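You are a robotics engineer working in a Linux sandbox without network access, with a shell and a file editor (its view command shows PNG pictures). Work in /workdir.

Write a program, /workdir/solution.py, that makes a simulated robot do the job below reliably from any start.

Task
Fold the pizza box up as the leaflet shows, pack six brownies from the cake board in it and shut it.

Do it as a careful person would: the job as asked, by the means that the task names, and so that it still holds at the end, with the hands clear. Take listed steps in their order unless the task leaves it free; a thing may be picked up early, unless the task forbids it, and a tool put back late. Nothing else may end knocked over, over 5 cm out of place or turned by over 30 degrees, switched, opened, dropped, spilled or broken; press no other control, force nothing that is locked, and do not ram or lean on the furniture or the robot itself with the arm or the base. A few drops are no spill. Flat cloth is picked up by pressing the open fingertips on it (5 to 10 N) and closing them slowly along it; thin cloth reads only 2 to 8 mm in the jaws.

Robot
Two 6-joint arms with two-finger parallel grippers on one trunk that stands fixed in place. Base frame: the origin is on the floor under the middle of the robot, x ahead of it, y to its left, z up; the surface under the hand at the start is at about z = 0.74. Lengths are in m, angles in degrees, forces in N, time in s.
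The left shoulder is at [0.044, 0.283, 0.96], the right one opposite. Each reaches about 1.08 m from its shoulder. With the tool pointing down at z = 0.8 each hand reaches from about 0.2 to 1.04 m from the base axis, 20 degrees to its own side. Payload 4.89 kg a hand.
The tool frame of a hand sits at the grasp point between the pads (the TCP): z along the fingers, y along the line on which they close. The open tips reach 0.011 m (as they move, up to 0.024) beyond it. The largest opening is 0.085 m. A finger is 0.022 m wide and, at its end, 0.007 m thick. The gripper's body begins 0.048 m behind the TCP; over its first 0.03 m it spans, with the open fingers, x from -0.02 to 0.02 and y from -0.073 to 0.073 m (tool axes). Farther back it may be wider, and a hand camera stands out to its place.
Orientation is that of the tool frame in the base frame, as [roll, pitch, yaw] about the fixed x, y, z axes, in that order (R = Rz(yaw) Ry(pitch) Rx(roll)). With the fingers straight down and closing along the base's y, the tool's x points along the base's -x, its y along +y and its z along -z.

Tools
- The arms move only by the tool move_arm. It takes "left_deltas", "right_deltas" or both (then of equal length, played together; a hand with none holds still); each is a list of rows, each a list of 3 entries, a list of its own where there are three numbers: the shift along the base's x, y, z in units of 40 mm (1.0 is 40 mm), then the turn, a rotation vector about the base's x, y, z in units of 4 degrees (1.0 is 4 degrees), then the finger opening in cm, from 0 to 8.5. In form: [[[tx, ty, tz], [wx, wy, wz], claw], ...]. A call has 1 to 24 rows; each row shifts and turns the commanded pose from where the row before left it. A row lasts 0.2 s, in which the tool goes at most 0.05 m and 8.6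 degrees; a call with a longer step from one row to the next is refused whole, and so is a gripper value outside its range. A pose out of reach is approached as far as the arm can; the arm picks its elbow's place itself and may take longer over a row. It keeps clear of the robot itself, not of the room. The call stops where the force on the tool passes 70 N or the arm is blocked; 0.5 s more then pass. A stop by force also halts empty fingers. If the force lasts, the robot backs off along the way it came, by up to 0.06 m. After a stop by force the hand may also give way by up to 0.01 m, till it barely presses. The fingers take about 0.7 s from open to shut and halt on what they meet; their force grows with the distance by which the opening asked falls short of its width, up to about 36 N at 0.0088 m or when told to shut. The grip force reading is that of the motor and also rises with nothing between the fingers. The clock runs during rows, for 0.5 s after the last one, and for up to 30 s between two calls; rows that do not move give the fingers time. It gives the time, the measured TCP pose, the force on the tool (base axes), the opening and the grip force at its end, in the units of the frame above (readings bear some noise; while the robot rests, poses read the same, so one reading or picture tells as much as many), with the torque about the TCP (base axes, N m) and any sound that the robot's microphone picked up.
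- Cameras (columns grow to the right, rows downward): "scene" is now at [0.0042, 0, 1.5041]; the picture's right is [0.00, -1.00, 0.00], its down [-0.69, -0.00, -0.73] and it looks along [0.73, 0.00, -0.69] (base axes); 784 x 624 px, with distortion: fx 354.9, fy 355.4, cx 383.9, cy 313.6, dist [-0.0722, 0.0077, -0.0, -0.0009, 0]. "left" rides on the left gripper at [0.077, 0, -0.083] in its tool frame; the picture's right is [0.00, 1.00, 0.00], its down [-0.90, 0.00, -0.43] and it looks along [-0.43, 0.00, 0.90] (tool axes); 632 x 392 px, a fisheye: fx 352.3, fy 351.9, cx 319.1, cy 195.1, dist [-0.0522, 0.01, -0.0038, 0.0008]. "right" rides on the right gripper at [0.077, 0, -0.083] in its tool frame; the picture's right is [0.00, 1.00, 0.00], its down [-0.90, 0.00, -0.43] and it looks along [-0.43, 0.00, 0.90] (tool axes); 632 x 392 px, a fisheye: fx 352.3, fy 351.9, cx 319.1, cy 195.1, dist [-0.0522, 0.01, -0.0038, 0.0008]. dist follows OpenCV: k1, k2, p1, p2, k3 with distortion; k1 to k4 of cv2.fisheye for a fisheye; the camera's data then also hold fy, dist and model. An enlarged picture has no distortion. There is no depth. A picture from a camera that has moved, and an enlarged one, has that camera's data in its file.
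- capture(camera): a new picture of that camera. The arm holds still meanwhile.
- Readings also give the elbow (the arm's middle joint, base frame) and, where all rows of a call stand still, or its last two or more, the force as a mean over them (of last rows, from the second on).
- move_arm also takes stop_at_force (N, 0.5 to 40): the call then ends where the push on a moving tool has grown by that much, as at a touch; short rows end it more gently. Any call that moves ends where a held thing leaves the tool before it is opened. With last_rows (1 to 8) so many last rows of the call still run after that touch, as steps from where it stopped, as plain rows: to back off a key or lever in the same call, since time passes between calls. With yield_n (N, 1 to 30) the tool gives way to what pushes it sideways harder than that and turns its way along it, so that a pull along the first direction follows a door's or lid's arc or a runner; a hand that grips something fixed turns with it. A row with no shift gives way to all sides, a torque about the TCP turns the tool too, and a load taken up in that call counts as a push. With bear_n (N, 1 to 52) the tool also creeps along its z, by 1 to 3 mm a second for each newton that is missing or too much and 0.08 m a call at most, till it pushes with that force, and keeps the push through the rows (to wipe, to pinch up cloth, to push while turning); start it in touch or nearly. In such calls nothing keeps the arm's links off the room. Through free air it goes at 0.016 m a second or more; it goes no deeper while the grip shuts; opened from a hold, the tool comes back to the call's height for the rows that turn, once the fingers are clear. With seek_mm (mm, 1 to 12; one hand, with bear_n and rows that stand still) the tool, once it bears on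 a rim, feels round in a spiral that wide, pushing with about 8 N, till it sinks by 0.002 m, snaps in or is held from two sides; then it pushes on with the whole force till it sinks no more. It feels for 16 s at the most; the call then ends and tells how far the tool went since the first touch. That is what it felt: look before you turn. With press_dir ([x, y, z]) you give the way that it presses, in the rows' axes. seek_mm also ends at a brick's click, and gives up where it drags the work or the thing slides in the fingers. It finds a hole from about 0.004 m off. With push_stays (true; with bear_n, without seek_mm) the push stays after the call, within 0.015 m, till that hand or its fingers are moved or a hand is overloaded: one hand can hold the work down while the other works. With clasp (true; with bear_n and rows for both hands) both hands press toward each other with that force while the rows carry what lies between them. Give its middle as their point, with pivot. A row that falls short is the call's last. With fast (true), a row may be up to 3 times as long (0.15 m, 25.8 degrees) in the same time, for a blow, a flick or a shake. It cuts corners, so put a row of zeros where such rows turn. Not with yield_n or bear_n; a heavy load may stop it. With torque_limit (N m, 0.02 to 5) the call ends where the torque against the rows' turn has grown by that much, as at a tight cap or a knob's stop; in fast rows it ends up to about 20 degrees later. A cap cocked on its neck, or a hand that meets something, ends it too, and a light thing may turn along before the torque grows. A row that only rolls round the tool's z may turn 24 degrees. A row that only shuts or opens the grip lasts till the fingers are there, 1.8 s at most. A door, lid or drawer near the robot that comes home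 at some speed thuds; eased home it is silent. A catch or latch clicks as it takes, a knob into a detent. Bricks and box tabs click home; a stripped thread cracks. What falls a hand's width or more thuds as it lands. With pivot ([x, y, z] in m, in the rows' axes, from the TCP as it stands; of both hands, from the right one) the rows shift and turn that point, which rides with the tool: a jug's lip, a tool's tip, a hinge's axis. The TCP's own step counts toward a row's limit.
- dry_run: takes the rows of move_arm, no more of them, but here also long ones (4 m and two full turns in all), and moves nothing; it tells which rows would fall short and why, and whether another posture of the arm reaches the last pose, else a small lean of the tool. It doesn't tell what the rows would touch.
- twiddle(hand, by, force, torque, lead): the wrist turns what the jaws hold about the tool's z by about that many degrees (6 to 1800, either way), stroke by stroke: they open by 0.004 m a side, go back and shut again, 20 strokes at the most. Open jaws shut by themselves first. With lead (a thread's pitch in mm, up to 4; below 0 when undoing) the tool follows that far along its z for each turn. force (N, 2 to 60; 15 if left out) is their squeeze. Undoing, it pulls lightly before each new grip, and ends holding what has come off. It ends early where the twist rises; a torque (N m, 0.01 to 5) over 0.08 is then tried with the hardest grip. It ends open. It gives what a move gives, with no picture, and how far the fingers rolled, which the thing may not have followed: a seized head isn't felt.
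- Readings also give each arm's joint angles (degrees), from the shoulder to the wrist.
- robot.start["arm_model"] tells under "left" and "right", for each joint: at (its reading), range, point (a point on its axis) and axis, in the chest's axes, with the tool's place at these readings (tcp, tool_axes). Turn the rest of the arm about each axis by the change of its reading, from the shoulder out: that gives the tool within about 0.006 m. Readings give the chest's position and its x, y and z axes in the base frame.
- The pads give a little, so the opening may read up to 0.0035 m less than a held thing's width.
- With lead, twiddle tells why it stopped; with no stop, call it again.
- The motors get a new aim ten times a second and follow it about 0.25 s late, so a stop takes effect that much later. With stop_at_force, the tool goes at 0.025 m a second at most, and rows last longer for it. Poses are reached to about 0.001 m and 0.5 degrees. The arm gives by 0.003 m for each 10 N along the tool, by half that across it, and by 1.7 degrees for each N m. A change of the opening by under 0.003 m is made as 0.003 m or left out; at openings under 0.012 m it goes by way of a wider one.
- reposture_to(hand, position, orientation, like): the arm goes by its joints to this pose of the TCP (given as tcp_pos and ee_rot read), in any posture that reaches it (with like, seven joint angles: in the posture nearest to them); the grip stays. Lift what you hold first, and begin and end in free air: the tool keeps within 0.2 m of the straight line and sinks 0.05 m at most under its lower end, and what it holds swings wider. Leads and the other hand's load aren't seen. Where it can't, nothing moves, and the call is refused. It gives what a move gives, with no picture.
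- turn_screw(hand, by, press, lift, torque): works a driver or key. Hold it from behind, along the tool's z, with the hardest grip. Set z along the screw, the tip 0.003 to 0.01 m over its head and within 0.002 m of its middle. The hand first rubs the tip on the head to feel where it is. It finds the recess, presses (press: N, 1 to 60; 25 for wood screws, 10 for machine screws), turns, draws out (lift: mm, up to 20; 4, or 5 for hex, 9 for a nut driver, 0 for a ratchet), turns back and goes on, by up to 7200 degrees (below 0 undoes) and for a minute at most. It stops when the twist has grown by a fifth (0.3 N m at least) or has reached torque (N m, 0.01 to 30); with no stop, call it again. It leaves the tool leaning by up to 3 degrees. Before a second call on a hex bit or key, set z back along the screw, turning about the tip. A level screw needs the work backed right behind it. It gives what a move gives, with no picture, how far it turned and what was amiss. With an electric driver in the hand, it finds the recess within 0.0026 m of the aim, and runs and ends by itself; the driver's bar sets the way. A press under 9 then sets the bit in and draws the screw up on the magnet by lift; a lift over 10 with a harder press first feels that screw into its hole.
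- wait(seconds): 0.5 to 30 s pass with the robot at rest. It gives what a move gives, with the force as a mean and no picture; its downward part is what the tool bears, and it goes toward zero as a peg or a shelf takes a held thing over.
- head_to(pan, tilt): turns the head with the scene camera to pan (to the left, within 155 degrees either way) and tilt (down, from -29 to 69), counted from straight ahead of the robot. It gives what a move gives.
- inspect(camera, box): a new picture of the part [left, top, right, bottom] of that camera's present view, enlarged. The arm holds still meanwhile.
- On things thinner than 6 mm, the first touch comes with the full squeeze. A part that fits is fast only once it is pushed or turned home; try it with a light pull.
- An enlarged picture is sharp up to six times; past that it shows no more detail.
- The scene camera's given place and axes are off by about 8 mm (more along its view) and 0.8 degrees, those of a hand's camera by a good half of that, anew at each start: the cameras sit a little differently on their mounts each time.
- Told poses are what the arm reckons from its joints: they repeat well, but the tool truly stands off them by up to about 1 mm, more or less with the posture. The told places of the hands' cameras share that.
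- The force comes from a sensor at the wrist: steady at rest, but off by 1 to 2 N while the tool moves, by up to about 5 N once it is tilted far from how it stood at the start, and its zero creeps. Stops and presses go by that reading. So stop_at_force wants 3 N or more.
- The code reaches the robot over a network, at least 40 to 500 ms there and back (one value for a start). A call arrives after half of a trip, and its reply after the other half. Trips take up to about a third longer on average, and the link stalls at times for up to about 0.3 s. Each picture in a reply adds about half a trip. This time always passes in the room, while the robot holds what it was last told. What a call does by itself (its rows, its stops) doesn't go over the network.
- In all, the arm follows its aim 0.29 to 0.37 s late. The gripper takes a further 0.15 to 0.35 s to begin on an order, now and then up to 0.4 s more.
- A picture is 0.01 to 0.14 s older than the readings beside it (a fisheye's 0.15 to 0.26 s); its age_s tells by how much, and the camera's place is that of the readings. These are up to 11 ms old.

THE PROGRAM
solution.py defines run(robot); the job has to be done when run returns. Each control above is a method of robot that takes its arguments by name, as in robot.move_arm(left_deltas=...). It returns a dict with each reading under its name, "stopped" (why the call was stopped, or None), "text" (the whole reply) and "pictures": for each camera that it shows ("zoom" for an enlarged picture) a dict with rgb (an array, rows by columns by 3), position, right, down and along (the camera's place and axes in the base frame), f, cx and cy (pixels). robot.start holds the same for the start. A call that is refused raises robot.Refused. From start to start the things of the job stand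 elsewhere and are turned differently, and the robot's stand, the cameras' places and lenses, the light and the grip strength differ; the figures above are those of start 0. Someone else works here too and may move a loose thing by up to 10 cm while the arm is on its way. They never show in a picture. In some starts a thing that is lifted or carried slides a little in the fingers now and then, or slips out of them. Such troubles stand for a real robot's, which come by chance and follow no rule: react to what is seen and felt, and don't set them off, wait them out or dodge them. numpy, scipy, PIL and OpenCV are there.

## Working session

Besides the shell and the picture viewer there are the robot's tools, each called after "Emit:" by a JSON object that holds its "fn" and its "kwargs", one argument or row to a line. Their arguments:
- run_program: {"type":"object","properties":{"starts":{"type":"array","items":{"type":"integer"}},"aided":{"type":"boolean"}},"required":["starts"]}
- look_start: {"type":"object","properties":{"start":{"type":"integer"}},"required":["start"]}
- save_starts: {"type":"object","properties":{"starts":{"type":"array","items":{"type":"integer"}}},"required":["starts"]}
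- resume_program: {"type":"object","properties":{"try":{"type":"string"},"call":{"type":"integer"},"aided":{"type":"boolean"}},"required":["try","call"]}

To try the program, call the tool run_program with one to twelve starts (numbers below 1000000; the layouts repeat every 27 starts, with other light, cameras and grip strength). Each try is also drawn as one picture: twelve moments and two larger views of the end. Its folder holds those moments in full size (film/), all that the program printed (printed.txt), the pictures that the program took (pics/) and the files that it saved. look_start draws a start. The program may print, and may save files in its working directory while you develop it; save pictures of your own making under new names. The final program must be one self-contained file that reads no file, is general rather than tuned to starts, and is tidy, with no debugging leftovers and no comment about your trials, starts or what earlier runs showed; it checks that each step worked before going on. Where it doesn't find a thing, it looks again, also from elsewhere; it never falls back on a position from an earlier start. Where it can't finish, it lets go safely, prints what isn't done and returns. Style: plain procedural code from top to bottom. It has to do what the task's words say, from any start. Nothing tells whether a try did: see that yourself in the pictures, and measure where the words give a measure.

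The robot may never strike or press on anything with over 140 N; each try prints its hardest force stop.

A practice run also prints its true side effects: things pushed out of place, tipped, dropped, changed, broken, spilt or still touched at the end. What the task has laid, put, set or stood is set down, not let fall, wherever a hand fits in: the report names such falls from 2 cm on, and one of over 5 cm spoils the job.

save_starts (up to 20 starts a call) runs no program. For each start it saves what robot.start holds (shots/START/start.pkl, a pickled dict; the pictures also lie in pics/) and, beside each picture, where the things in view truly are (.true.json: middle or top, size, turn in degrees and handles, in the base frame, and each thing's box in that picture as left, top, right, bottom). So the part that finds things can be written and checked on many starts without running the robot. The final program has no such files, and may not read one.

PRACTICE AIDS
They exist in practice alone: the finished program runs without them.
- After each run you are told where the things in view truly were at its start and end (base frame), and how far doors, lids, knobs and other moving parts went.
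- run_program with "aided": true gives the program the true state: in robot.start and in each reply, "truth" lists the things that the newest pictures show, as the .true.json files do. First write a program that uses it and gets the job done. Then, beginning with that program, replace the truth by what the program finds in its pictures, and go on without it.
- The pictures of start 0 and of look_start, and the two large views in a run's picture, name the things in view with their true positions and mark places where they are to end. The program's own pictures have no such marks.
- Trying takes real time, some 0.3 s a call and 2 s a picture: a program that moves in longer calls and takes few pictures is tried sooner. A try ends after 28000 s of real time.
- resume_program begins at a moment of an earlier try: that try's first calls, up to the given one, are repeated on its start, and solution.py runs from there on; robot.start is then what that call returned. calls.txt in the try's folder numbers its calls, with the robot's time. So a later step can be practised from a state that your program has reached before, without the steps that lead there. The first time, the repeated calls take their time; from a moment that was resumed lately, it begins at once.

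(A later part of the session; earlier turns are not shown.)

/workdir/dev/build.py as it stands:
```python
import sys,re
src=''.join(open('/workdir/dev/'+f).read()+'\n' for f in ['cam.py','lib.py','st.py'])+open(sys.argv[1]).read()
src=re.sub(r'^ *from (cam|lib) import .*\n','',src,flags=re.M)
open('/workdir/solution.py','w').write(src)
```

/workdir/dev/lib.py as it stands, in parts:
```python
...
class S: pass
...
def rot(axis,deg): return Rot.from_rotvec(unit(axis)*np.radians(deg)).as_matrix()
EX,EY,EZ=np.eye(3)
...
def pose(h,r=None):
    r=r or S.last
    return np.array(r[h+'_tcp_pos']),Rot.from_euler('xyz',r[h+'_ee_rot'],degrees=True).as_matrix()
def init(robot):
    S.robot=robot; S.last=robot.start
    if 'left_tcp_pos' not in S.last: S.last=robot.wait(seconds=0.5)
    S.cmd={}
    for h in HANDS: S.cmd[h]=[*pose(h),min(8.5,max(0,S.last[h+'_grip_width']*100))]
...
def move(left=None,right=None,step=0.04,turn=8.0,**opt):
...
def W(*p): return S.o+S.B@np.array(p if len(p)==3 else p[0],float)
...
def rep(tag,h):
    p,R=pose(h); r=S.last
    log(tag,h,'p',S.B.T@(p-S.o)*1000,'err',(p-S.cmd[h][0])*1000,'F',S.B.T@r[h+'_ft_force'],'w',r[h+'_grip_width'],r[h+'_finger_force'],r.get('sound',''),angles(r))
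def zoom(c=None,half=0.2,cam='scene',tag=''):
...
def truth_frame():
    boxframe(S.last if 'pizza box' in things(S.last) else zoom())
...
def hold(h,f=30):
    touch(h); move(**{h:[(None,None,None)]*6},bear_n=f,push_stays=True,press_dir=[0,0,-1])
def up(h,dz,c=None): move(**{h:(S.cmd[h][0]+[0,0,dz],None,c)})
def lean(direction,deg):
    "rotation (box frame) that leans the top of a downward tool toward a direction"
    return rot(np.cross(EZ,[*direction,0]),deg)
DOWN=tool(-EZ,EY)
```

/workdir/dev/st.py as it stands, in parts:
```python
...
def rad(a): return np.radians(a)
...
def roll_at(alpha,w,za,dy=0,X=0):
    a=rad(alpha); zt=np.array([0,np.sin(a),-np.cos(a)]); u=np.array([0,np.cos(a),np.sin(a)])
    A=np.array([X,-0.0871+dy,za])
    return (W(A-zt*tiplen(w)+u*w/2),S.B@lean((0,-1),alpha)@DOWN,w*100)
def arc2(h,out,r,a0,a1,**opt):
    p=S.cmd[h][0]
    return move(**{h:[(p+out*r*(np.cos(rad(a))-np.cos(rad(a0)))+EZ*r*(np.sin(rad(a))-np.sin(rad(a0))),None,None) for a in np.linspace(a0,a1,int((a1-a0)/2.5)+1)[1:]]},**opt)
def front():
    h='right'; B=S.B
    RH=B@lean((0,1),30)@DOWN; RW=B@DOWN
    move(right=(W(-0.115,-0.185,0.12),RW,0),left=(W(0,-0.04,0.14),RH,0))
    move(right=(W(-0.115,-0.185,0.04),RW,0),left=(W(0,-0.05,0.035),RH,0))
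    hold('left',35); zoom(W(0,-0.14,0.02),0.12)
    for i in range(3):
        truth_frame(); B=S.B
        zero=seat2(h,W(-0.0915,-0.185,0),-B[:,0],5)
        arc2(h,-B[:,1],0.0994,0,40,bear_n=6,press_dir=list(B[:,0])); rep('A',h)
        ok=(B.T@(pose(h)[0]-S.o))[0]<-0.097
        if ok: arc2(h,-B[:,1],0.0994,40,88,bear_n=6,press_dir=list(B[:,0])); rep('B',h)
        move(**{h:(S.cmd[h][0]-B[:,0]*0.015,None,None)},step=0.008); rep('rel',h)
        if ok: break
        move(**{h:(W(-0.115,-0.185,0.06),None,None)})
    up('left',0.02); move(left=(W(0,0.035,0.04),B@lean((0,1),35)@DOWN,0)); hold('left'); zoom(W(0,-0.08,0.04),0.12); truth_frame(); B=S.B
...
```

Emit:
{"fn": "run_program", "kwargs": {
  "starts": [6],
  "aided": true
}}

```text
start 6: the program ran to its end; ended at 244 s after 118 calls; force stops 0; side effects: none; picture: runs/024_start6/film.png
truly, at the start (base frame, m): pizza box middle [0.77, 0.167, 0.741], turned -30.0 degrees; brownie middle [0.804, -0.132, 0.76], turned -87.0 degrees; pizza box inside top [0.77, 0.168, 0.742], turned -30.0 degrees; brownie middle [0.644, -0.132, 0.76], turned -86.0 degrees; brownie middle [0.724, -0.21, 0.76], turned -91.0 degrees; brownie middle [0.804, -0.21, 0.76], turned -90.0 degrees; brownie middle [0.724, -0.132, 0.76], turned -90.0 degrees; brownie middle [0.644, -0.21, 0.76], turned -92.0 degrees; folded teal t-shirt middle [0.735, -0.399, 0.771], turned -89.0 degrees; folded teal t-shirt middle [0.745, -0.395, 0.75], turned -91.0 degrees; pizza box left side middle [0.663, 0.228, 0.741], turned to 0.0 degrees (shut 90.0, open 0.0); pizza box left back ear middle [0.719, 0.324, 0.741], turned to 0.0 degrees (shut 90.0, open 0.0); pizza box left front ear middle [0.608, 0.13, 0.741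], turned to -0.0 degrees (shut 90.0, open 0.0); pizza box back wall middle [0.825, 0.264, 0.741], turned to -0.0 degrees (shut 90.0, open 0.0); cake board middle [0.724, -0.171, 0.745], turned -90.0 degrees; pizza box front wall middle [0.714, 0.07, 0.741], turned to -0.0 degrees (shut 90.0, open 0.0)
truly, at the end (base frame, m): pizza box middle [0.74, 0.191, 0.741], turned -12.0 degrees; brownie middle [0.804, -0.132, 0.76], turned -87.0 degrees; pizza box inside top [0.74, 0.192, 0.743], turned -12.0 degrees; brownie middle [0.644, -0.132, 0.76], turned -86.0 degrees; brownie middle [0.724, -0.21, 0.76], turned -91.0 degrees; brownie middle [0.804, -0.21, 0.76], turned -90.0 degrees; brownie middle [0.724, -0.132, 0.76], turned -90.0 degrees; brownie middle [0.644, -0.21, 0.76], turned -92.0 degrees; cake board middle [0.724, -0.171, 0.745], turned -90.0 degrees; pizza box inner wall middle [0.705, 0.024, 0.741], turned to 0.1 degrees (shut 90.0, open 0.0); pizza box wall top middle [0.711, 0.052, 0.741], turned to -0.0 degrees (shut 90.0, open 0.0); pizza box front wall middle [0.717, 0.081, 0.741], turned to -0.1 degrees (shut 90.0, open 0.0); pizza box left front ear middle [0.651, 0.12, 0.772], turned to 82.2 degrees (shut 90.0, open 0.0); pizza box right front ear middle [0.793, 0.092, 0.772], turned to 84.7 degrees (shut 90.0, open 0.0); pizza box lid flap middle [0.805, 0.507, 0.741], turned to 0.0 degrees (shut 90.0, open 0.0); pizza box lid middle [0.784, 0.405, 0.741], turned to 0.0 degrees (shut 90.0, open 0.0)
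truly, parts that move: pizza box left side turns from 90 (shut) to 0 (open) degrees: 0 at the start, 0 to 158.1 on the way, 79.4 at the end; pizza box left back ear turns from 90 (shut) to 0 (open) degrees: 0 at the start, -63.7 to 158.3 on the way, 82.6 at the end; pizza box left front ear turns from 90 (shut) to 0 (open) degrees: -0 at the start, -63.7 to 157.5 on the way, 82.2 at the end; pizza box back wall turns from 90 (shut) to 0 (open) degrees: -0 at the start, -0.7 to 0.3 on the way, 0.1 at the end; pizza box front wall turns from 90 (shut) to 0 (open) degrees: -0 at the start, -1.9 to 0.2 on the way, -0.1 at the end; pizza box left lid wing turns from 90 (shut) to 0 (open) degrees: 0 at the start, 0 to 0 on the way, 0 at the end; pizza box lid turns from 90 (shut) to 0 (open) degrees: 0 at the start, 0 to 0 on the way, 0 at the end; pizza box right back ear turns from 90 (shut) to 0 (open) degrees: 0 at the start, -24.4 to 158.1 on the way, 84.5 at the end
```

```bash
cd /workdir; ./l zoom | grep -E "^(over|free|ear|fork|A|B|  S)" | sed "s,box:.*,,"
```

```text
  SHORT left 0.0047
A left p [-149.5   39.9   48.2]  F [-0.6 -0.4 -0.6] w 0.0 16.3  {ls: 2.2, 
A left p [-151.4   40.3   47.1]  F [-7.3  0.4 -0.9] w 0.0 10.3  {ls: 28.2, 
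B left p [-130.4   40.    63. ]  F [-4.8  0.1  1.1] w 0.0 10.1  {ls: 61.5, 
over150 left p [-71.9  39.9  50.5]  F [-5.4  0.4  8.3] w 0.0 10.0  {ls: 143.5, lbe: -13.7, lfe: -13.7, 
over160 left p [-68.8  39.7  46.4]  F [-8.3  1.1 13.6] w 0.0 10.6  {ls: 150.4, lbe: -32.8, lfe: -32.8, 
over168 left p [-66.4  39.8  41.5]  F [-2.6 -0.2  8.2] w 0.0 10.5  {ls: 158.1, lbe: -63.7, lfe: -63.7, 
  SHORT right 0.0169
free left p [-126.5   39.6  162. ]  F [-0.6 -0.2 -0.4] w 0.0 16.2  {ls: 84.8, lbe: -31.6, lfe: -31.6, 
A left p [154.2  41.1  48.5]  F [ 6.8  0.3 -0.7] w 0.0 10.1  {rs: 27.5, ls: 84.8, lfe: -31.6, 
B left p [133.8  41.4  63.2]  F [ 3.7  0.8 -0.1] w 0.0 10.4  {rs: 61.0, ls: 84.8, lfe: -31.6, 
over150 left p [73.5 40.8 51. ]  F [ 6.9 -1.   6.1] w 0.0 10.0  {rs: 143.8, rbe: -14.4, ls: 84.8, rfe: -14.5, lfe: -31.6, 
over158 left p [72.1 40.8 49.3]  F [ 7.1 -0.6  8.2] w 0.0 9.7  {rs: 147.1, rbe: -24.4, ls: 84.8, rfe: -24.4, lfe: -31.6, 
  SHORT right 0.0173
free left p [123.6  40.5 163. ]  F [-0.  -0.3 -0.4] w 0.0 16.1  {ls: 84.8, lfe: -31.6, rs: 78.7, rbe: -9.2, rfe: -9.2, 
fork left p [-128.9  125.1   43. ]  F [-0.9  2.9  0.7] w 0.0024 14.1  {lbe: -30.0, iw: 0.8, wt: 0.4, fw: -1.1, lfe: -31.2, ls: 80.4, bw: -0.6, 
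ear158 left p [-87.6  37.8  49.1]  F [ 1.3 -4.7 -0.1] w 0.0024 14.6  {lbe: 158.3, iw: 0.9, ls: 79.6, wt: 0.5, fw: -1.9, lfe: -30.9, rfe: -9.2, 
free left p [-71.4  87.3 124.6]  F [-0.5  0.1 -0.1] w 0.02 0.1  {iw: 0.8, wt: 0.6, fw: -1.6, lbe: 82.6, lfe: -30.9, ls: 79.6, rfe: -9.2, 
fork left p [116.1 128.9  44.5]  F [ 0.2 -0.8  0.3] w 0.0024 14.0  {rbe: -14.7, iw: 0.6, wt: 0.5, fw: -1.5, lfe: -30.9, bw: 0.3, rs: 79.8, 
ear158 left p [86.8 38.9 50.3]  F [-1.8 -3.4  0. ] w 0.0024 14.2  {rbe: 158.1, iw: 0.5, rs: 80.2, wt: 0.4, fw: -1.1, lfe: -30.9, rfe: -9.2, 
free left p [ 70.6  87.2 124.3]  F [ 0.  -0.5 -0.6] w 0.02 0.0  {iw: 0.4, wt: 0.4, fw: -1.0, rbe: 84.5, lfe: -30.8, rs: 79.0, rfe: -9.2, 
fork left p [-127.6 -123.6   43.5]  F [-0.2 -0.6  0.4] w 0.0024 14.5  {lfe: -30.2, iw: 0.4, wt: 0.4, fw: -1.0, ls: 80.6, rfe: -9.2, lbe: 82.6, 
ear158 left p [-87.1 -39.2  50.5]  F [-1.2  0.7 -1. ] w 0.0024 14.5  {lfe: 157.5, iw: 0.3, ls: 79.7, lbe: 82.6, rfe: -9.2, bw: -0.7, 
free left p [-70.5 -86.7 124.2]  F [-0.3 -0.3  0. ] w 0.02 0.1  {iw: 0.4, fw: -0.7, lfe: 82.3, ls: 79.4, rfe: -9.2, lbe: 82.6, 
fork left p [ 116.2 -126.8   45.4]  F [-0.5 -0.7  0.6] w 0.0024 13.6  {rfe: -14.9, iw: 0.3, lfe: 82.3, rs: 79.9, ls: 79.4, 
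ear158 left p [ 87.1 -38.8  50.9]  F [-1.9 -3.7  0.3] w 0.0024 14.1  {rfe: 158.1, rs: 79.6, fw: -0.5, lfe: 82.2, rbe: 84.5, 
free left p [ 70.6 -86.2 124.6]  F [ 0.  -0.5 -0.3] w 0.02 0.1  {iw: 0.3, fw: -0.3, rfe: 84.8, lfe: 82.2, rs: 79.3, rbe: 84.5, 
  SHORT right 0.0045
```

View /workdir/o.jpg

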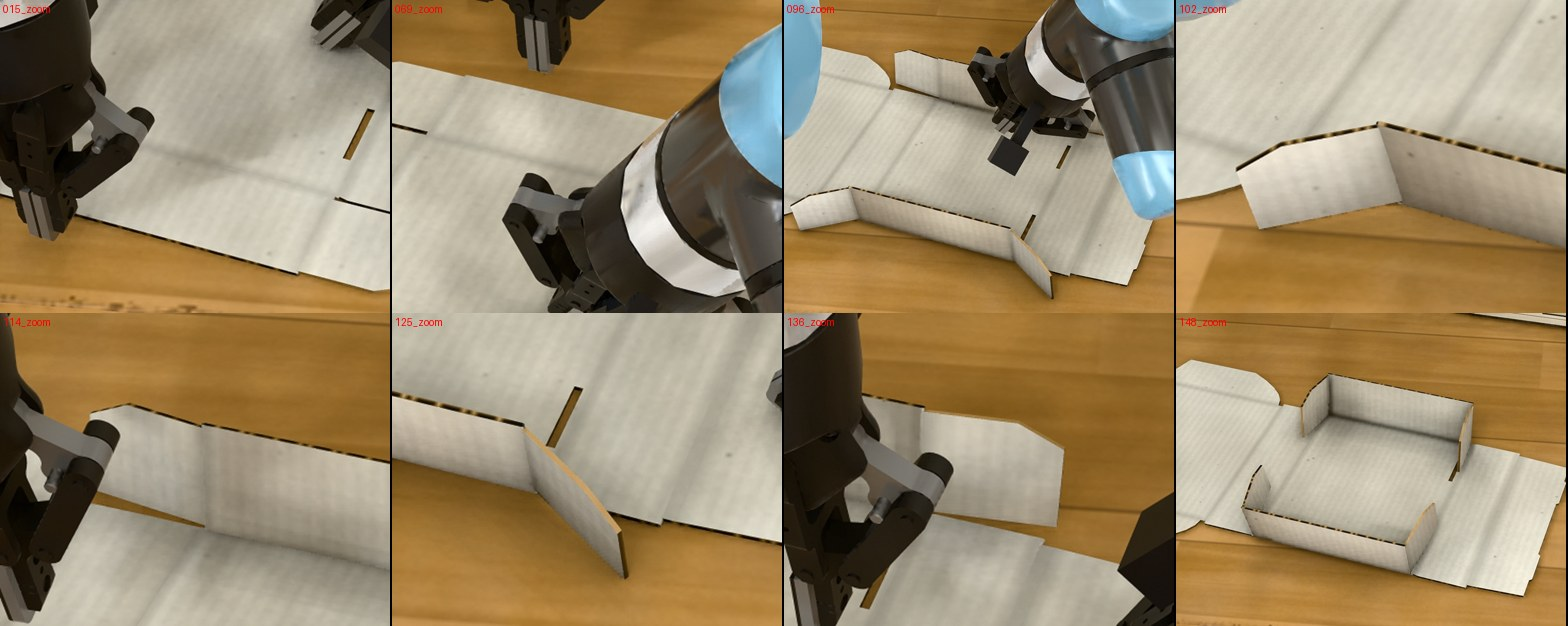

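```bash
cd /workdir
tail -1 runs/024_start6/calls.txt
python3 - <<'E'
s=open('dev/st.py').read()
a=s.index("def front():"); b=s.index("def swing")
s=s[:a]+'''def yz(a): return np.array([0,-np.cos(rad(a)),np.sin(rad(a))])
def crease():
    h='right'; B=S.B
    RH=B@lean((0,1),40)@DOWN; RW=B@DOWN
    move(right=(W(-0.115,-0.186,0.12),RW,0),left=(W(0.01,-0.09,0.14),RH,0))
    move(right=(W(-0.115,-0.186,0.04),RW,0),left=(W(0.01,-0.104,0.035),RH,0))
    hold('left',35); zoom(W(0,-0.14,0.02),0.12)
    for i in range(4):
        truth_frame(); B=S.B
        zero=seat2(h,W(-0.0915,-0.186,0),-B[:,0],9)
        arc2(h,-B[:,1],0.048,0,45,bear_n=9,press_dir=list(B[:,0])); rep('A',h)
        ok=(B.T@(pose(h)[0]-S.o))[0]<-0.097
        if ok: arc2(h,-B[:,1],0.048,45,95,bear_n=9,press_dir=list(B[:,0])); rep('B',h)
        move(**{h:(S.cmd[h][0]-B[:,0]*0.02,None,None)},step=0.008); rep('rel',h)
        if ok: break
        move(**{h:(W(-0.118,-0.186,0.06),None,None)})
    up('left',0.06); move(left=(W(0,0.035,0.06),B@lean((0,1),35)@DOWN,0)); move(left=(W(0,0.035,0.035),None,0)); hold('left'); zoom(W(0,-0.1,0.04),0.12); truth_frame(); B=S.B
    def ov(a): return (W(np.array([0,-0.138,0.001])+0.04*yz(a)+0.002*yz(a-90)+[0,-0.009,TIP]),B@DOWN,0)
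    move(**{h:[(W(-0.12,-0.19,0.11),None,0),(W(0,-0.205,0.11),None,0),(W(0,-0.205,0.03+TIP),None,0)]})
    a0=65
    for a1 in (90,120,150,160,170):
        move(**{h:[ov(a) for a in np.arange(a0,a1+1,5)[1:]]}); rep('over%d'%a1,h); a0=a1
    zoom(W(0,-0.1,0.04),0.12)
    move(**{h:[ov(a) for a in np.arange(a1,59,-12)[1:]]}); up(h,0.06); rep('back',h); zoom(W(0,-0.1,0.04),0.12)
def vee(phi,r=0.04,za=0.025):
    Bp=np.array([0,-0.083,0.053])+r*yz(90+phi)+0.002*yz(phi)
    A=np.array([0,-0.0871,min(za,Bp[2])]); d=Bp-A
    return roll_at(np.degrees(np.arctan2(d[2],d[1])),np.linalg.norm(d),A[2])
def roll():
    h='right'; truth_frame(); B=S.B
    def grip(fw,psi,c,back=0):
        P=np.array([0,-0.0856,0.001])+0.0526*yz(fw)+0.0057*yz(fw+0.9*(psi-fw))+0.03*yz(psi)
        Q=rot(EX,90-psi)
        return (W(P+Q@EZ*(TIP+back)),B@Q@DOWN,c)
    move(**{h:grip(0,88,4,0.05)}); move(**{h:grip(0,88,4)},step=0.015); move(**{h:grip(0,88,0)}); rep('grip',h)
    move(**{h:[grip(f,88+f*0.2,0) for f in range(5,41,5)]}); rep('lift',h)
    move(**{h:[grip(f,88+f*0.2,0) for f in range(45,76,5)]}); rep('lift',h)
    move(**{h:[grip(f,88+f*0.2,0) for f in range(70,39,-10)]}); move(**{h:grip(40,100,5)}); move(**{h:grip(40,100,5,0.05)}); rep('free',h)
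    zoom(W(0,-0.08,0.04),0.1); truth_frame()
    p=roll_at(60,0.046,0.1,-0.1); move(**{h:p}); move(**{h:roll_at(60,0.046,0.025,-0.085)})
    for dy in (-0.04,-0.02,0):
        move(**{h:roll_at(60,0.046,0.025,dy)},step=0.005); rep('dy%.3f'%dy,h)
    zoom(W(0,-0.08,0.04),0.1)
    for phi in range(80,171,10):
        move(**{h:vee(phi)},step=0.003,turn=3); rep('phi%d'%phi,h)
        if phi in (100,130): zoom(W(-0.03,-0.08,0.04),0.1)
        if np.linalg.norm(S.last[h+'_ft_force'])>20: break
    else: move(**{h:roll_at(0,0.008,0.015)[:2]+(0,)},step=0.002); move(**{h:[(None,None,0)]*3}); rep('shut',h)
    zoom(W(0,-0.08,0.04),0.1)
    move(**{h:[(None,None,3)]*3}); rep('open',h); up(h,0.1); rep('up',h)
'''+s[b:]
open('dev/st.py','w').write(s)
E
cat > dev/e4.py <<'E'
def run(robot):
    init(robot); zoom(np.array([0.74,0.19,0.76])); truth_frame(); crease(); roll(); zoom(W(0,0,0.03),0.13)
E
python3 dev/build.py dev/e4.py
```

```text
118 243.9 s inspectTraceback (most recent call last):
  File "<stdin>", line 2, in <module>
ValueError: substring not found
```

Emit:
{"fn": "resume_program", "kwargs": {
  "try": "024_start6",
  "call": 118,
  "aided": true
}}

```text
start 6: the program crashed; ended at 245 s after 2 calls; force stops 0; side effects: none; picture: runs/025_start6/film.png
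truly, at the start (base frame, m): pizza box middle [0.77, 0.167, 0.741], turned -30.0 degrees; brownie middle [0.804, -0.132, 0.76], turned -87.0 degrees; pizza box inside top [0.77, 0.168, 0.742], turned -30.0 degrees; brownie middle [0.644, -0.132, 0.76], turned -86.0 degrees; brownie middle [0.724, -0.21, 0.76], turned -91.0 degrees; brownie middle [0.804, -0.21, 0.76], turned -90.0 degrees; brownie middle [0.724, -0.132, 0.76], turned -90.0 degrees; brownie middle [0.644, -0.21, 0.76], turned -92.0 degrees; folded teal t-shirt middle [0.735, -0.399, 0.771], turned -89.0 degrees; folded teal t-shirt middle [0.745, -0.395, 0.75], turned -91.0 degrees; pizza box left side middle [0.663, 0.228, 0.741], turned to 0.0 degrees (shut 90.0, open 0.0); pizza box left back ear middle [0.719, 0.324, 0.741], turned to 0.0 degrees (shut 90.0, open 0.0); pizza box left front ear middle [0.608, 0.13, 0.741], turned to -0.0 degrees (shut 90.0, open 0.0); pizza box back wall middle [0.825, 0.264, 0.741], turned to -0.0 degrees (shut 90.0, open 0.0); cake board middle [0.724, -0.171, 0.745], turned -90.0 degrees; pizza box front wall middle [0.714, 0.07, 0.741], turned to -0.0 degrees (shut 90.0, open 0.0)
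truly, at the end (base frame, m): pizza box middle [0.74, 0.191, 0.741], turned -12.0 degrees; brownie middle [0.804, -0.132, 0.76], turned -87.0 degrees; pizza box inside top [0.74, 0.192, 0.743], turned -12.0 degrees; brownie middle [0.644, -0.132, 0.76], turned -86.0 degrees; brownie middle [0.724, -0.21, 0.76], turned -91.0 degrees; brownie middle [0.804, -0.21, 0.76], turned -90.0 degrees; brownie middle [0.724, -0.132, 0.76], turned -90.0 degrees; brownie middle [0.644, -0.21, 0.76], turned -92.0 degrees; cake board middle [0.724, -0.171, 0.745], turned -90.0 degrees; pizza box inner wall middle [0.705, 0.024, 0.741], turned to 0.1 degrees (shut 90.0, open 0.0); pizza box wall top middle [0.711, 0.052, 0.741], turned to -0.0 degrees (shut 90.0, open 0.0); pizza box front wall middle [0.717, 0.081, 0.741], turned to -0.1 degrees (shut 90.0, open 0.0); pizza box left front ear middle [0.651, 0.12, 0.772], turned to 82.2 degrees (shut 90.0, open 0.0); pizza box right front ear middle [0.793, 0.092, 0.772], turned to 84.7 degrees (shut 90.0, open 0.0); pizza box lid flap middle [0.805, 0.507, 0.741], turned to 0.0 degrees (shut 90.0, open 0.0); pizza box lid middle [0.784, 0.405, 0.741], turned to 0.0 degrees (shut 90.0, open 0.0)
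truly, parts that move: pizza box left side turns from 90 (shut) to 0 (open) degrees: 0 at the start, 0 to 158.1 on the way, 79.4 at the end; pizza box left back ear turns from 90 (shut) to 0 (open) degrees: 0 at the start, -63.7 to 158.3 on the way, 82.6 at the end; pizza box left front ear turns from 90 (shut) to 0 (open) degrees: -0 at the start, -63.7 to 157.5 on the way, 82.2 at the end; pizza box back wall turns from 90 (shut) to 0 (open) degrees: -0 at the start, -0.7 to 0.3 on the way, 0.1 at the end; pizza box front wall turns from 90 (shut) to 0 (open) degrees: -0 at the start, -1.9 to 0.2 on the way, -0.1 at the end; pizza box left lid wing turns from 90 (shut) to 0 (open) degrees: 0 at the start, 0 to 0 on the way, 0 at the end; pizza box lid turns from 90 (shut) to 0 (open) degrees: 0 at the start, 0 to 0 on the way, 0 at the end; pizza box right back ear turns from 90 (shut) to 0 (open) degrees: 0 at the start, -24.4 to 158.1 on the way, 84.5 at the end
Traceback (most recent call last):
  File "solution.py", line 238, in run
    init(robot); zoom(np.array([0.74,0.19,0.76])); truth_frame(); crease(); roll(); zoom(W(0,0,0.03),0.13)
                                                                  ^^^^^^
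NameError: name 'crease' is not defined
```

```bash
cd /workdir; X="lbe|rbe" ./l zoom 2: | sed "s,box:.*,,"
```

```text
box [739.7 190.9 740. ] -11.915184656520196Traceback (most recent call last):
  File "/workdir/dev/sheet.py", line 9, in <module>
    M=Image.new('RGB',(n*w,((len(fs)+n-1)//n)*h))
                            ~~~~~~~~~~~~~^^~
ZeroDivisionError: integer division or modulo by zero
```

View /workdir/o.jpg

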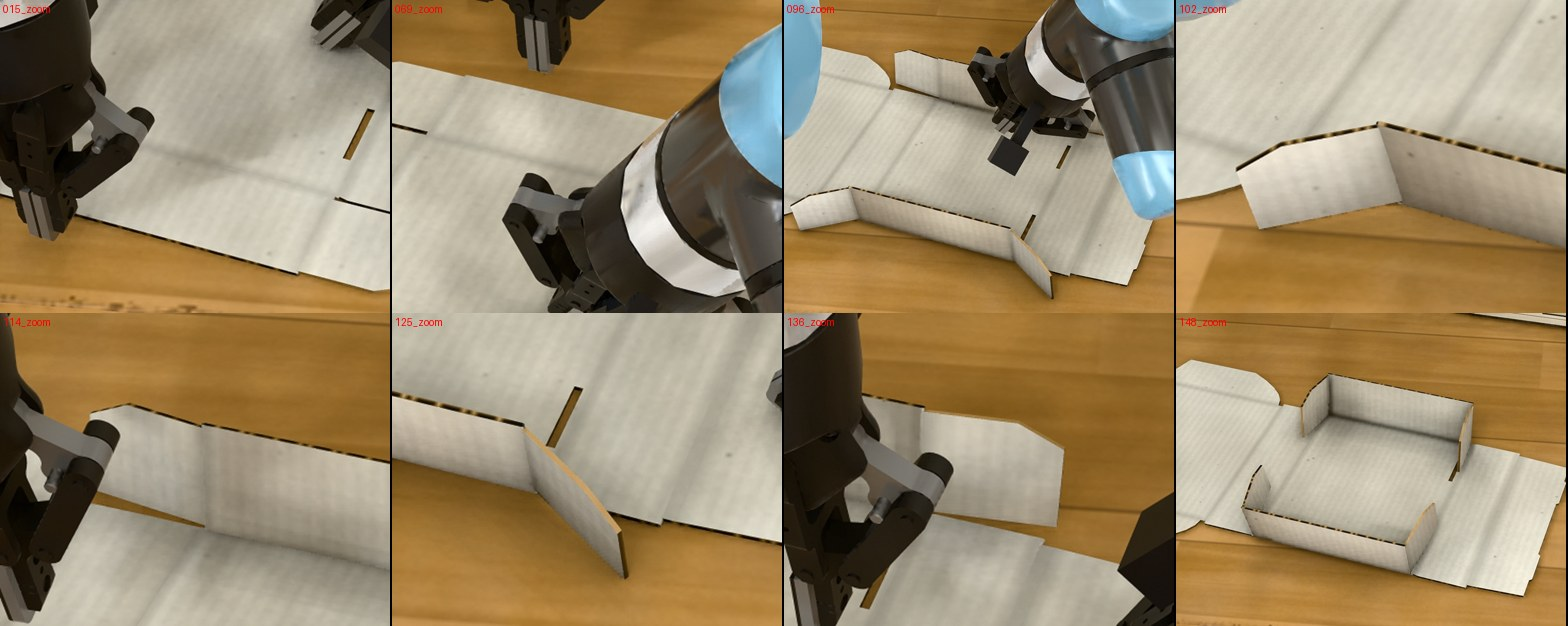

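```bash
cd /workdir; ls; cat dev/lib.py; cat dev/st.py; cat dev/e4.py; cat dev/e6.py; cat l; cat dev/build.py
```

```text
all0.png
all1.png
all2.png
dev
l
leaf.png
o.jpg
o.png
pics
runs
s
shots
solution.py
start0
import numpy as np, json, time
from scipy.spatial.transform import Rotation as Rot
np.set_printoptions(precision=1,suppress=True,linewidth=150)
HANDS=('left','right')
class S: pass
def log(*a):
    with open('log.txt','a') as f: print(*a,file=f)

def unit(v):
    v=np.asarray(v,float); return v/np.linalg.norm(v)
def rot(axis,deg): return Rot.from_rotvec(unit(axis)*np.radians(deg)).as_matrix()
EX,EY,EZ=np.eye(3)
def tool(z,y):
    z=unit(z); y=np.asarray(y,float); y=unit(y-z*(y@z)); return np.column_stack([np.cross(y,z),y,z])
def pose(h,r=None):
    r=r or S.last
    return np.array(r[h+'_tcp_pos']),Rot.from_euler('xyz',r[h+'_ee_rot'],degrees=True).as_matrix()
def init(robot):
    S.robot=robot; S.last=robot.start
    if 'left_tcp_pos' not in S.last: S.last=robot.wait(seconds=0.5)
    S.cmd={}
    for h in HANDS: S.cmd[h]=[*pose(h),min(8.5,max(0,S.last[h+'_grip_width']*100))]
def sync(h): S.cmd[h][:2]=pose(h)
def move(left=None,right=None,step=0.04,turn=8.0,**opt):
    W={h:w for h,w in (('left',left),('right',right)) if w is not None}
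    W={h:(w if isinstance(w,list) else [w]) for h,w in W.items()}
    n=max(len(w) for w in W.values()); rows={h:[] for h in W}
    for i in range(n):
        seg={}; k=1
        for h,w in W.items():
            p,R,c=w[min(i,len(w)-1)]; p0,R0,c0=S.cmd[h]
            p=p0 if p is None else np.array(p,float); R=R0 if R is None else R; c=c0 if c is None else c
            v=np.degrees(Rot.from_matrix(R@R0.T).as_rotvec())
            seg[h]=(p-p0,v,c0,c); S.cmd[h]=[p,R,c]
            k=max(k,int(np.ceil(max(np.linalg.norm(p-p0)/step,np.linalg.norm(v)/turn)-1e-6)))
        for h,(d,v,c0,c) in seg.items():
            rows[h]+=[[(d/k/0.04).tolist(),(v/k/4).tolist(),float(c)] for j in range(k)]
    N=len(next(iter(rows.values())))
    for a in range(0,N,24):
        r=S.robot.move_arm(**{h+'_deltas':x[a:a+24] for h,x in rows.items()},**opt); S.last=r
        if r['stopped']:
            log('  stopped:',r['stopped'][:70])
            for h in W: sync(h)
            break
    for h in W:
        e=np.linalg.norm(pose(h)[0]-S.cmd[h][0])
        if 'bear_n' in opt: sync(h)
        elif e>0.004 and np.linalg.norm(r[h+'_ft_force'])<4: log('  SHORT',h,round(e,4)); sync(h)
    return r
def things(r): return {t['name'].replace('pizza box ',''):t for t in r.get('truth',[])}
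def boxframe(r):
    T=things(r); b=T['pizza box']; c=np.array(b['centre']); a=np.radians(b['yaw'])
    A=[];B=[]
    for n,q in {'left side':(-0.0964,0),'back wall':(0,0.0856),'front wall':(0,-0.0856),'pizza box':(0,0),'lid':(0,0.138)}.items():
        if n in T and (n!='lid' or abs(T[n]['now'])<1): A.append(q); B.append(T[n].get('pivot',T[n]['centre'])[:2])
    A=np.array(A)@[1,1j];B=np.array(B)@[1,1j]
    e=np.sum((B-B.mean())*np.conj(A-A.mean()))+0.02*np.exp(1j*a); e/=abs(e); o=B.mean()-e*A.mean()
    S.o=np.array([o.real,o.imag,0.74]); S.B=rot(EZ,np.degrees(np.angle(e))); log('box',S.o*1000,np.degrees(np.angle(e)))
def W(*p): return S.o+S.B@np.array(p if len(p)==3 else p[0],float)
def angles(r):
    T=things(r); o={''.join(w[0] for w in n.split()):t['now'] for n,t in T.items() if abs(t.get('now',0))>0.25}
    if 'pizza box' in T and hasattr(S,'o'): b=T['pizza box']; o['box']=(np.round(S.B.T@(b['centre']-S.o)*1000).tolist(),b['yaw'],b['tilt'])
    return o
def rep(tag,h):
    p,R=pose(h); r=S.last
    log(tag,h,'p',S.B.T@(p-S.o)*1000,'err',(p-S.cmd[h][0])*1000,'F',S.B.T@r[h+'_ft_force'],'w',r[h+'_grip_width'],r[h+'_finger_force'],r.get('sound',''),angles(r))
def zoom(c=None,half=0.2,cam='scene',tag=''):
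    from cam import project
    c=W(0,0,0.02) if c is None else c
    if not hasattr(S,'scene'): S.scene=S.robot.capture(camera='scene')['pictures']['scene']
    p=S.scene; u=project(p,c); s=half*p['f']/np.linalg.norm(c-p['position'])
    r=S.robot.inspect(camera='scene',box=[int(u[0]-s),int(u[1]-s*0.8),int(u[0]+s),int(u[1]+s*0.8)])
    T=things(r)
    log('ZOOM',tag,{n:t['now'] for n,t in T.items() if abs(t.get('now',0))>0.5},[T['pizza box'][k] for k in ('centre','yaw','tilt')] if 'pizza box' in T else '')
    return r
def servo(h,p,R=None,c=None,tol=0.0003,n=4,mask=(1,1,1)):
    move(**{h:(p,R,c)})
    for i in range(n):
        e=(np.asarray(p)-pose(h)[0])*mask
        if np.abs(e).max()<tol: break
        move(**{h:(S.cmd[h][0]+e,None,None)})
    S.cmd[h][0]=np.array(p,float)
def truth_frame():
    boxframe(S.last if 'pizza box' in things(S.last) else zoom())
def touch(h,depth=0.02,d=(0,0,-1),f=4,step=0.002):
    return move(**{h:(S.cmd[h][0]+unit(d)*depth,None,None)},step=step,stop_at_force=f)
def hold(h,f=30):
    touch(h); move(**{h:[(None,None,None)]*6},bear_n=f,push_stays=True,press_dir=[0,0,-1])
def up(h,dz,c=None): move(**{h:(S.cmd[h][0]+[0,0,dz],None,c)})
def lean(direction,deg):
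    "rotation (box frame) that leans the top of a downward tool toward a direction"
    return rot(np.cross(EZ,[*direction,0]),deg)
DOWN=tool(-EZ,EY)
R0=0.0526; TIP=0.0242
def rad(a): return np.radians(a)
def drag(q,goal,yaw):
    q=np.array(q)
    R=S.B@DOWN
    move(left=(W(q)+[0,0,0.1],R,8.5)); move(left=(W(q)+[0,0,0.025],R,8.5))
    touch('left'); 
    B1=rot(EZ,yaw); p1=np.array([*goal,0])+B1@q
    move(left=[(None,None,None)]*3,bear_n=8)
    p1[2]=S.cmd['left'][0][2]
    move(left=(p1,B1@DOWN,None),step=0.008,turn=3,bear_n=8); rep('drag','left')
    up('left',0.1,0); truth_frame()
def push(h,d): return -np.dot(S.last[h+'_ft_force'],d)
def seat(h,hinge,out,r,half,f=10):
    p=hinge+out*(r+half+0.005)+EZ*TIP
    servo(h,p+EZ*0.005); zero=push(h,-out); servo(h,p-out*0.001)
    move(**{h:(p-out*0.008,None,None)},step=0.0012)
    for i in range(4):
        F=push(h,-out)-zero
        if abs(F-f)<2: break
        move(**{h:(S.cmd[h][0]-out*np.clip((f-F)/3500,-0.002,0.002),None,None)},step=0.001)
    rep('seated',h)
    return zero
def arc(h,out,r,a0,a1,ease=0,n=12):
    p=S.cmd[h][0]
    move(**{h:[(p+out*(r*(np.cos(rad(a))-np.cos(rad(a0)))+ease*(a-a0)/(a1-a0))+EZ*r*(np.sin(rad(a))-np.sin(rad(a0))),None,None) for a in np.linspace(a0,a1,n+1)[1:]]})
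def pry(h,hinge,out,r,half):
    for i in range(4):
        zero=seat(h,hinge,out,r,half)
        arc(h,out,r,0,27); rep('A',h); F=push(h,-out)-zero
        p=hinge+out*(r+half+0.006); p[2]=S.cmd[h][0][2]
        move(**{h:(p,None,None)},step=0.005); rep('rel',h)
        if F>2: break
    zero=seat(h,hinge,out,r,half)
    arc(h,out,r,8,60,0.002,16); rep('B',h)
def side(s,top):
    B=S.B
    RW=B@DOWN; RH=B@lean((-0.3*s-0.3,-1),35)@DOWN
    Y=0.04; z=TIP
    move(left=(W(s*0.165,Y,0.12),RW,0),right=(W(-0.01*s,-0.08,0.12),RH,0))
    move(left=(W(s*0.165,Y,0.035),RW,0),right=(W(-0.01*s,-0.05,0.035),RH,0))
    hold('right'); zoom(W(s*0.1,0,0),0.1); truth_frame()
    out=s*B[:,0]
    pry('left',W(s*0.0964,Y,0),out,R0,0.011)
    def ov(a,rho): return (W(s*(0.0964+0.011+rho*np.cos(rad(a))+0.001*np.sin(rad(a))),Y,z+0.001+rho*np.sin(rad(a))-0.001*np.cos(rad(a))),None,0)
    move(left=ov(90,0.042),step=0.004); rep('90','left')
    a0=90
    for a1 in top:
        move(left=[ov(a,0.042) for a in np.arange(a0,a1+1,5)[1:]]); rep('over%d'%a1,'left'); a0=a1
    move(left=[ov(a,0.042) for a in np.arange(a1,59,-15)[1:]]); rep('back','left')
    move(left=(S.cmd['left'][0]+[0,0,0.1],None,0),right=(S.cmd['right'][0]+[0,0,0.1],None,0)); rep('free','left')
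def ear(s,e,top,gap,a0=0,h='left',side_deg=80):
    truth_frame(); B=S.B; o=np.array([s*0.0964,0,0.001]); rho=0.047; hz=0.022+TIP
    Rs=rot(EY,s*(90-side_deg))
    def at(a,dz=0,c=gap):
        Re=rot(EZ,s*e*a)
        return (W(o+Rs@(np.array([0,e*0.0827,hz+dz])+Re@[0,e*rho,0])),B@Rs@Re@rot(EZ,-s*e*90)@DOWN,c)
    p,R,c=at(a0,0.06,5.0); move(**{h:(p+[0,0,0.02],R,c)}); move(**{h:at(a0,0,5.0)},step=0.015)
    move(**{h:at(a0)}); rep('fork',h)
    for a1 in top:
        move(**{h:[at(a) for a in np.linspace(a0,a1,int((a1-a0)/7)+2)[1:]]}); rep('ear%d'%a1,h); a0=a1
    move(**{h:[at(a) for a in np.linspace(a0,85,10)[1:]]}); move(**{h:at(85,0,2.0)}); move(**{h:at(85,0.07,2.0)}); rep('free',h)
def tiplen(w): x=w/0.085; return 0.0242-0.0132*(0.8*x*x+0.2*x)
def roll_at(alpha,w,za,dy=0,X=0):
    a=rad(alpha); zt=np.array([0,np.sin(a),-np.cos(a)]); u=np.array([0,np.cos(a),np.sin(a)])
    A=np.array([X,-0.0871+dy,za])
    return (W(A-zt*tiplen(w)+u*w/2),S.B@lean((0,-1),alpha)@DOWN,w*100)
def arc2(h,out,r,a0,a1,**opt):
    p=S.cmd[h][0]
    return move(**{h:[(p+out*r*(np.cos(rad(a))-np.cos(rad(a0)))+EZ*r*(np.sin(rad(a))-np.sin(rad(a0))),None,None) for a in np.linspace(a0,a1,int((a1-a0)/2.5)+1)[1:]]},**opt)
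def front():
    h='right'; B=S.B
    RH=B@lean((0,1),30)@DOWN; RW=B@DOWN
    move(right=(W(-0.115,-0.185,0.12),RW,0),left=(W(0,-0.04,0.14),RH,0))
    move(right=(W(-0.115,-0.185,0.04),RW,0),left=(W(0,-0.05,0.035),RH,0))
    hold('left',35); zoom(W(0,-0.14,0.02),0.12)
    for i in range(3):
        truth_frame(); B=S.B
        zero=seat2(h,W(-0.0915,-0.185,0),-B[:,0],5)
        arc2(h,-B[:,1],0.0994,0,40,bear_n=6,press_dir=list(B[:,0])); rep('A',h)
        ok=(B.T@(pose(h)[0]-S.o))[0]<-0.097
        if ok: arc2(h,-B[:,1],0.0994,40,88,bear_n=6,press_dir=list(B[:,0])); rep('B',h)
        move(**{h:(S.cmd[h][0]-B[:,0]*0.015,None,None)},step=0.008); rep('rel',h)
        if ok: break
        move(**{h:(W(-0.115,-0.185,0.06),None,None)})
    up('left',0.02); move(left=(W(0,0.035,0.04),B@lean((0,1),35)@DOWN,0)); hold('left'); zoom(W(0,-0.08,0.04),0.12); truth_frame(); B=S.B
def roll():
    h='right'; zoom(W(0,-0.08,0.04),0.12); truth_frame(); B=S.B
    def grip(fw,bend,c,back=0,psi=None):
        d=lambda a: np.array([0,-np.cos(rad(a)),np.sin(rad(a))])
        P=np.array([-0.03,-0.0856,0.001])+0.0526*d(fw)+0.0057*d(fw+0.6*bend)+0.03*d(fw+bend)
        Q=rot(EX,90-(psi or fw+bend))@rot(EY,-20)
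        return (W(P+Q@EZ*(TIP+back)),B@Q@DOWN,c)
    move(**{h:[(W(-0.12,-0.2,0.15),None,4),grip(39,0,4,0.05)]}); move(**{h:grip(39,0,4)},step=0.015); move(**{h:grip(39,0,0)}); rep('grip',h)
    for fw,bend in ((39,30),(35,60),(25,85),(15,105)):
        move(**{h:grip(fw,bend,0)},turn=5,step=0.005); rep('bend',h)
    zoom(W(0,-0.08,0.04),0.1)
    move(**{h:grip(30,52,0)},turn=5,step=0.005); rep('back',h); move(**{h:grip(30,52,3)}); move(**{h:grip(30,52,3,0.05)}); rep('free',h)
    zoom(W(0,-0.08,0.04),0.1); truth_frame()
    p=roll_at(60,0.046,0.08,-0.11); move(**{h:p}); move(**{h:roll_at(60,0.046,0.028,-0.095)})
    for dy,z in ((-0.06,0.028),(-0.03,0.028),(-0.015,0.03),(0,0.033)):
        move(**{h:roll_at(60,0.046,z,dy)},step=0.005); rep('dy%.3f'%dy,h)
    zoom(W(0,-0.08,0.04),0.1)
    for al in (45,30,15,0):
        move(**{h:roll_at(al,0.046,0.033)},step=0.005,turn=4); rep('al%d'%al,h)
    zoom(W(0,-0.08,0.04),0.1)
    for w,z in ((0.035,0.025),(0.025,0.02),(0.015,0.018),(0.008,0.018)):
        move(**{h:roll_at(0,w,z)},step=0.002); rep('w%.3f'%w,h)
        if np.linalg.norm(S.last[h+'_ft_force'])>20: break
    else: move(**{h:[(None,None,0)]*3}); rep('shut',h)
    zoom(W(0,-0.08,0.04),0.1)
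    move(**{h:[(None,None,3)]*3}); rep('open',h); up(h,0.1); rep('up',h)
def run(robot):
    init(robot); zoom(np.array([0.74,0.19,0.76])); truth_frame(); crease(); roll(); zoom(W(0,0,0.03),0.13)
def run(robot):
    init(robot); truth_frame()
    drag((-0.08,0.112,0),(0.735,0.19),-10)
    side(-1,[150,160,168]); side(1,[150,158])
    zoom(); truth_frame()
    RH=S.B@lean((0,-1),40)@rot(EZ,90)@DOWN
    move(right=(W(-0.02,-0.19,0.12),RH,0)); move(right=(W(-0.02,-0.185,0.035),RH,0)); hold('right',10)
    zoom(W(-0.1,0.1,0.02),0.08); ear(-1,1,[158],0,-30)
    zoom(W(0.1,0.1,0.02),0.08); ear(1,1,[158],0,-15); 
    zoom(W(-0.1,-0.1,0.02),0.08); ear(-1,-1,[158],0,-30); 
    zoom(W(0.1,-0.1,0.02),0.08); ear(1,-1,[158],0,-15); 
    move(right=(S.cmd['right'][0]+[0,-0.1,0.1],None,0),left=(W(0,0.3,0.25),S.B@DOWN,0)); zoom()
#!/bin/bash
cd /workdir; ./s "$@" | grep -v ZOOM | tr -d "'" | sed -E "s/(${X:-zzz}): [-0-9.]*, //g"
import sys,re
src=''.join(open('/workdir/dev/'+f).read()+'\n' for f in ['cam.py','lib.py','st.py'])+open(sys.argv[1]).read()
src=re.sub(r'^ *from (cam|lib) import .*\n','',src,flags=re.M)
open('/workdir/solution.py','w').write(src)
```

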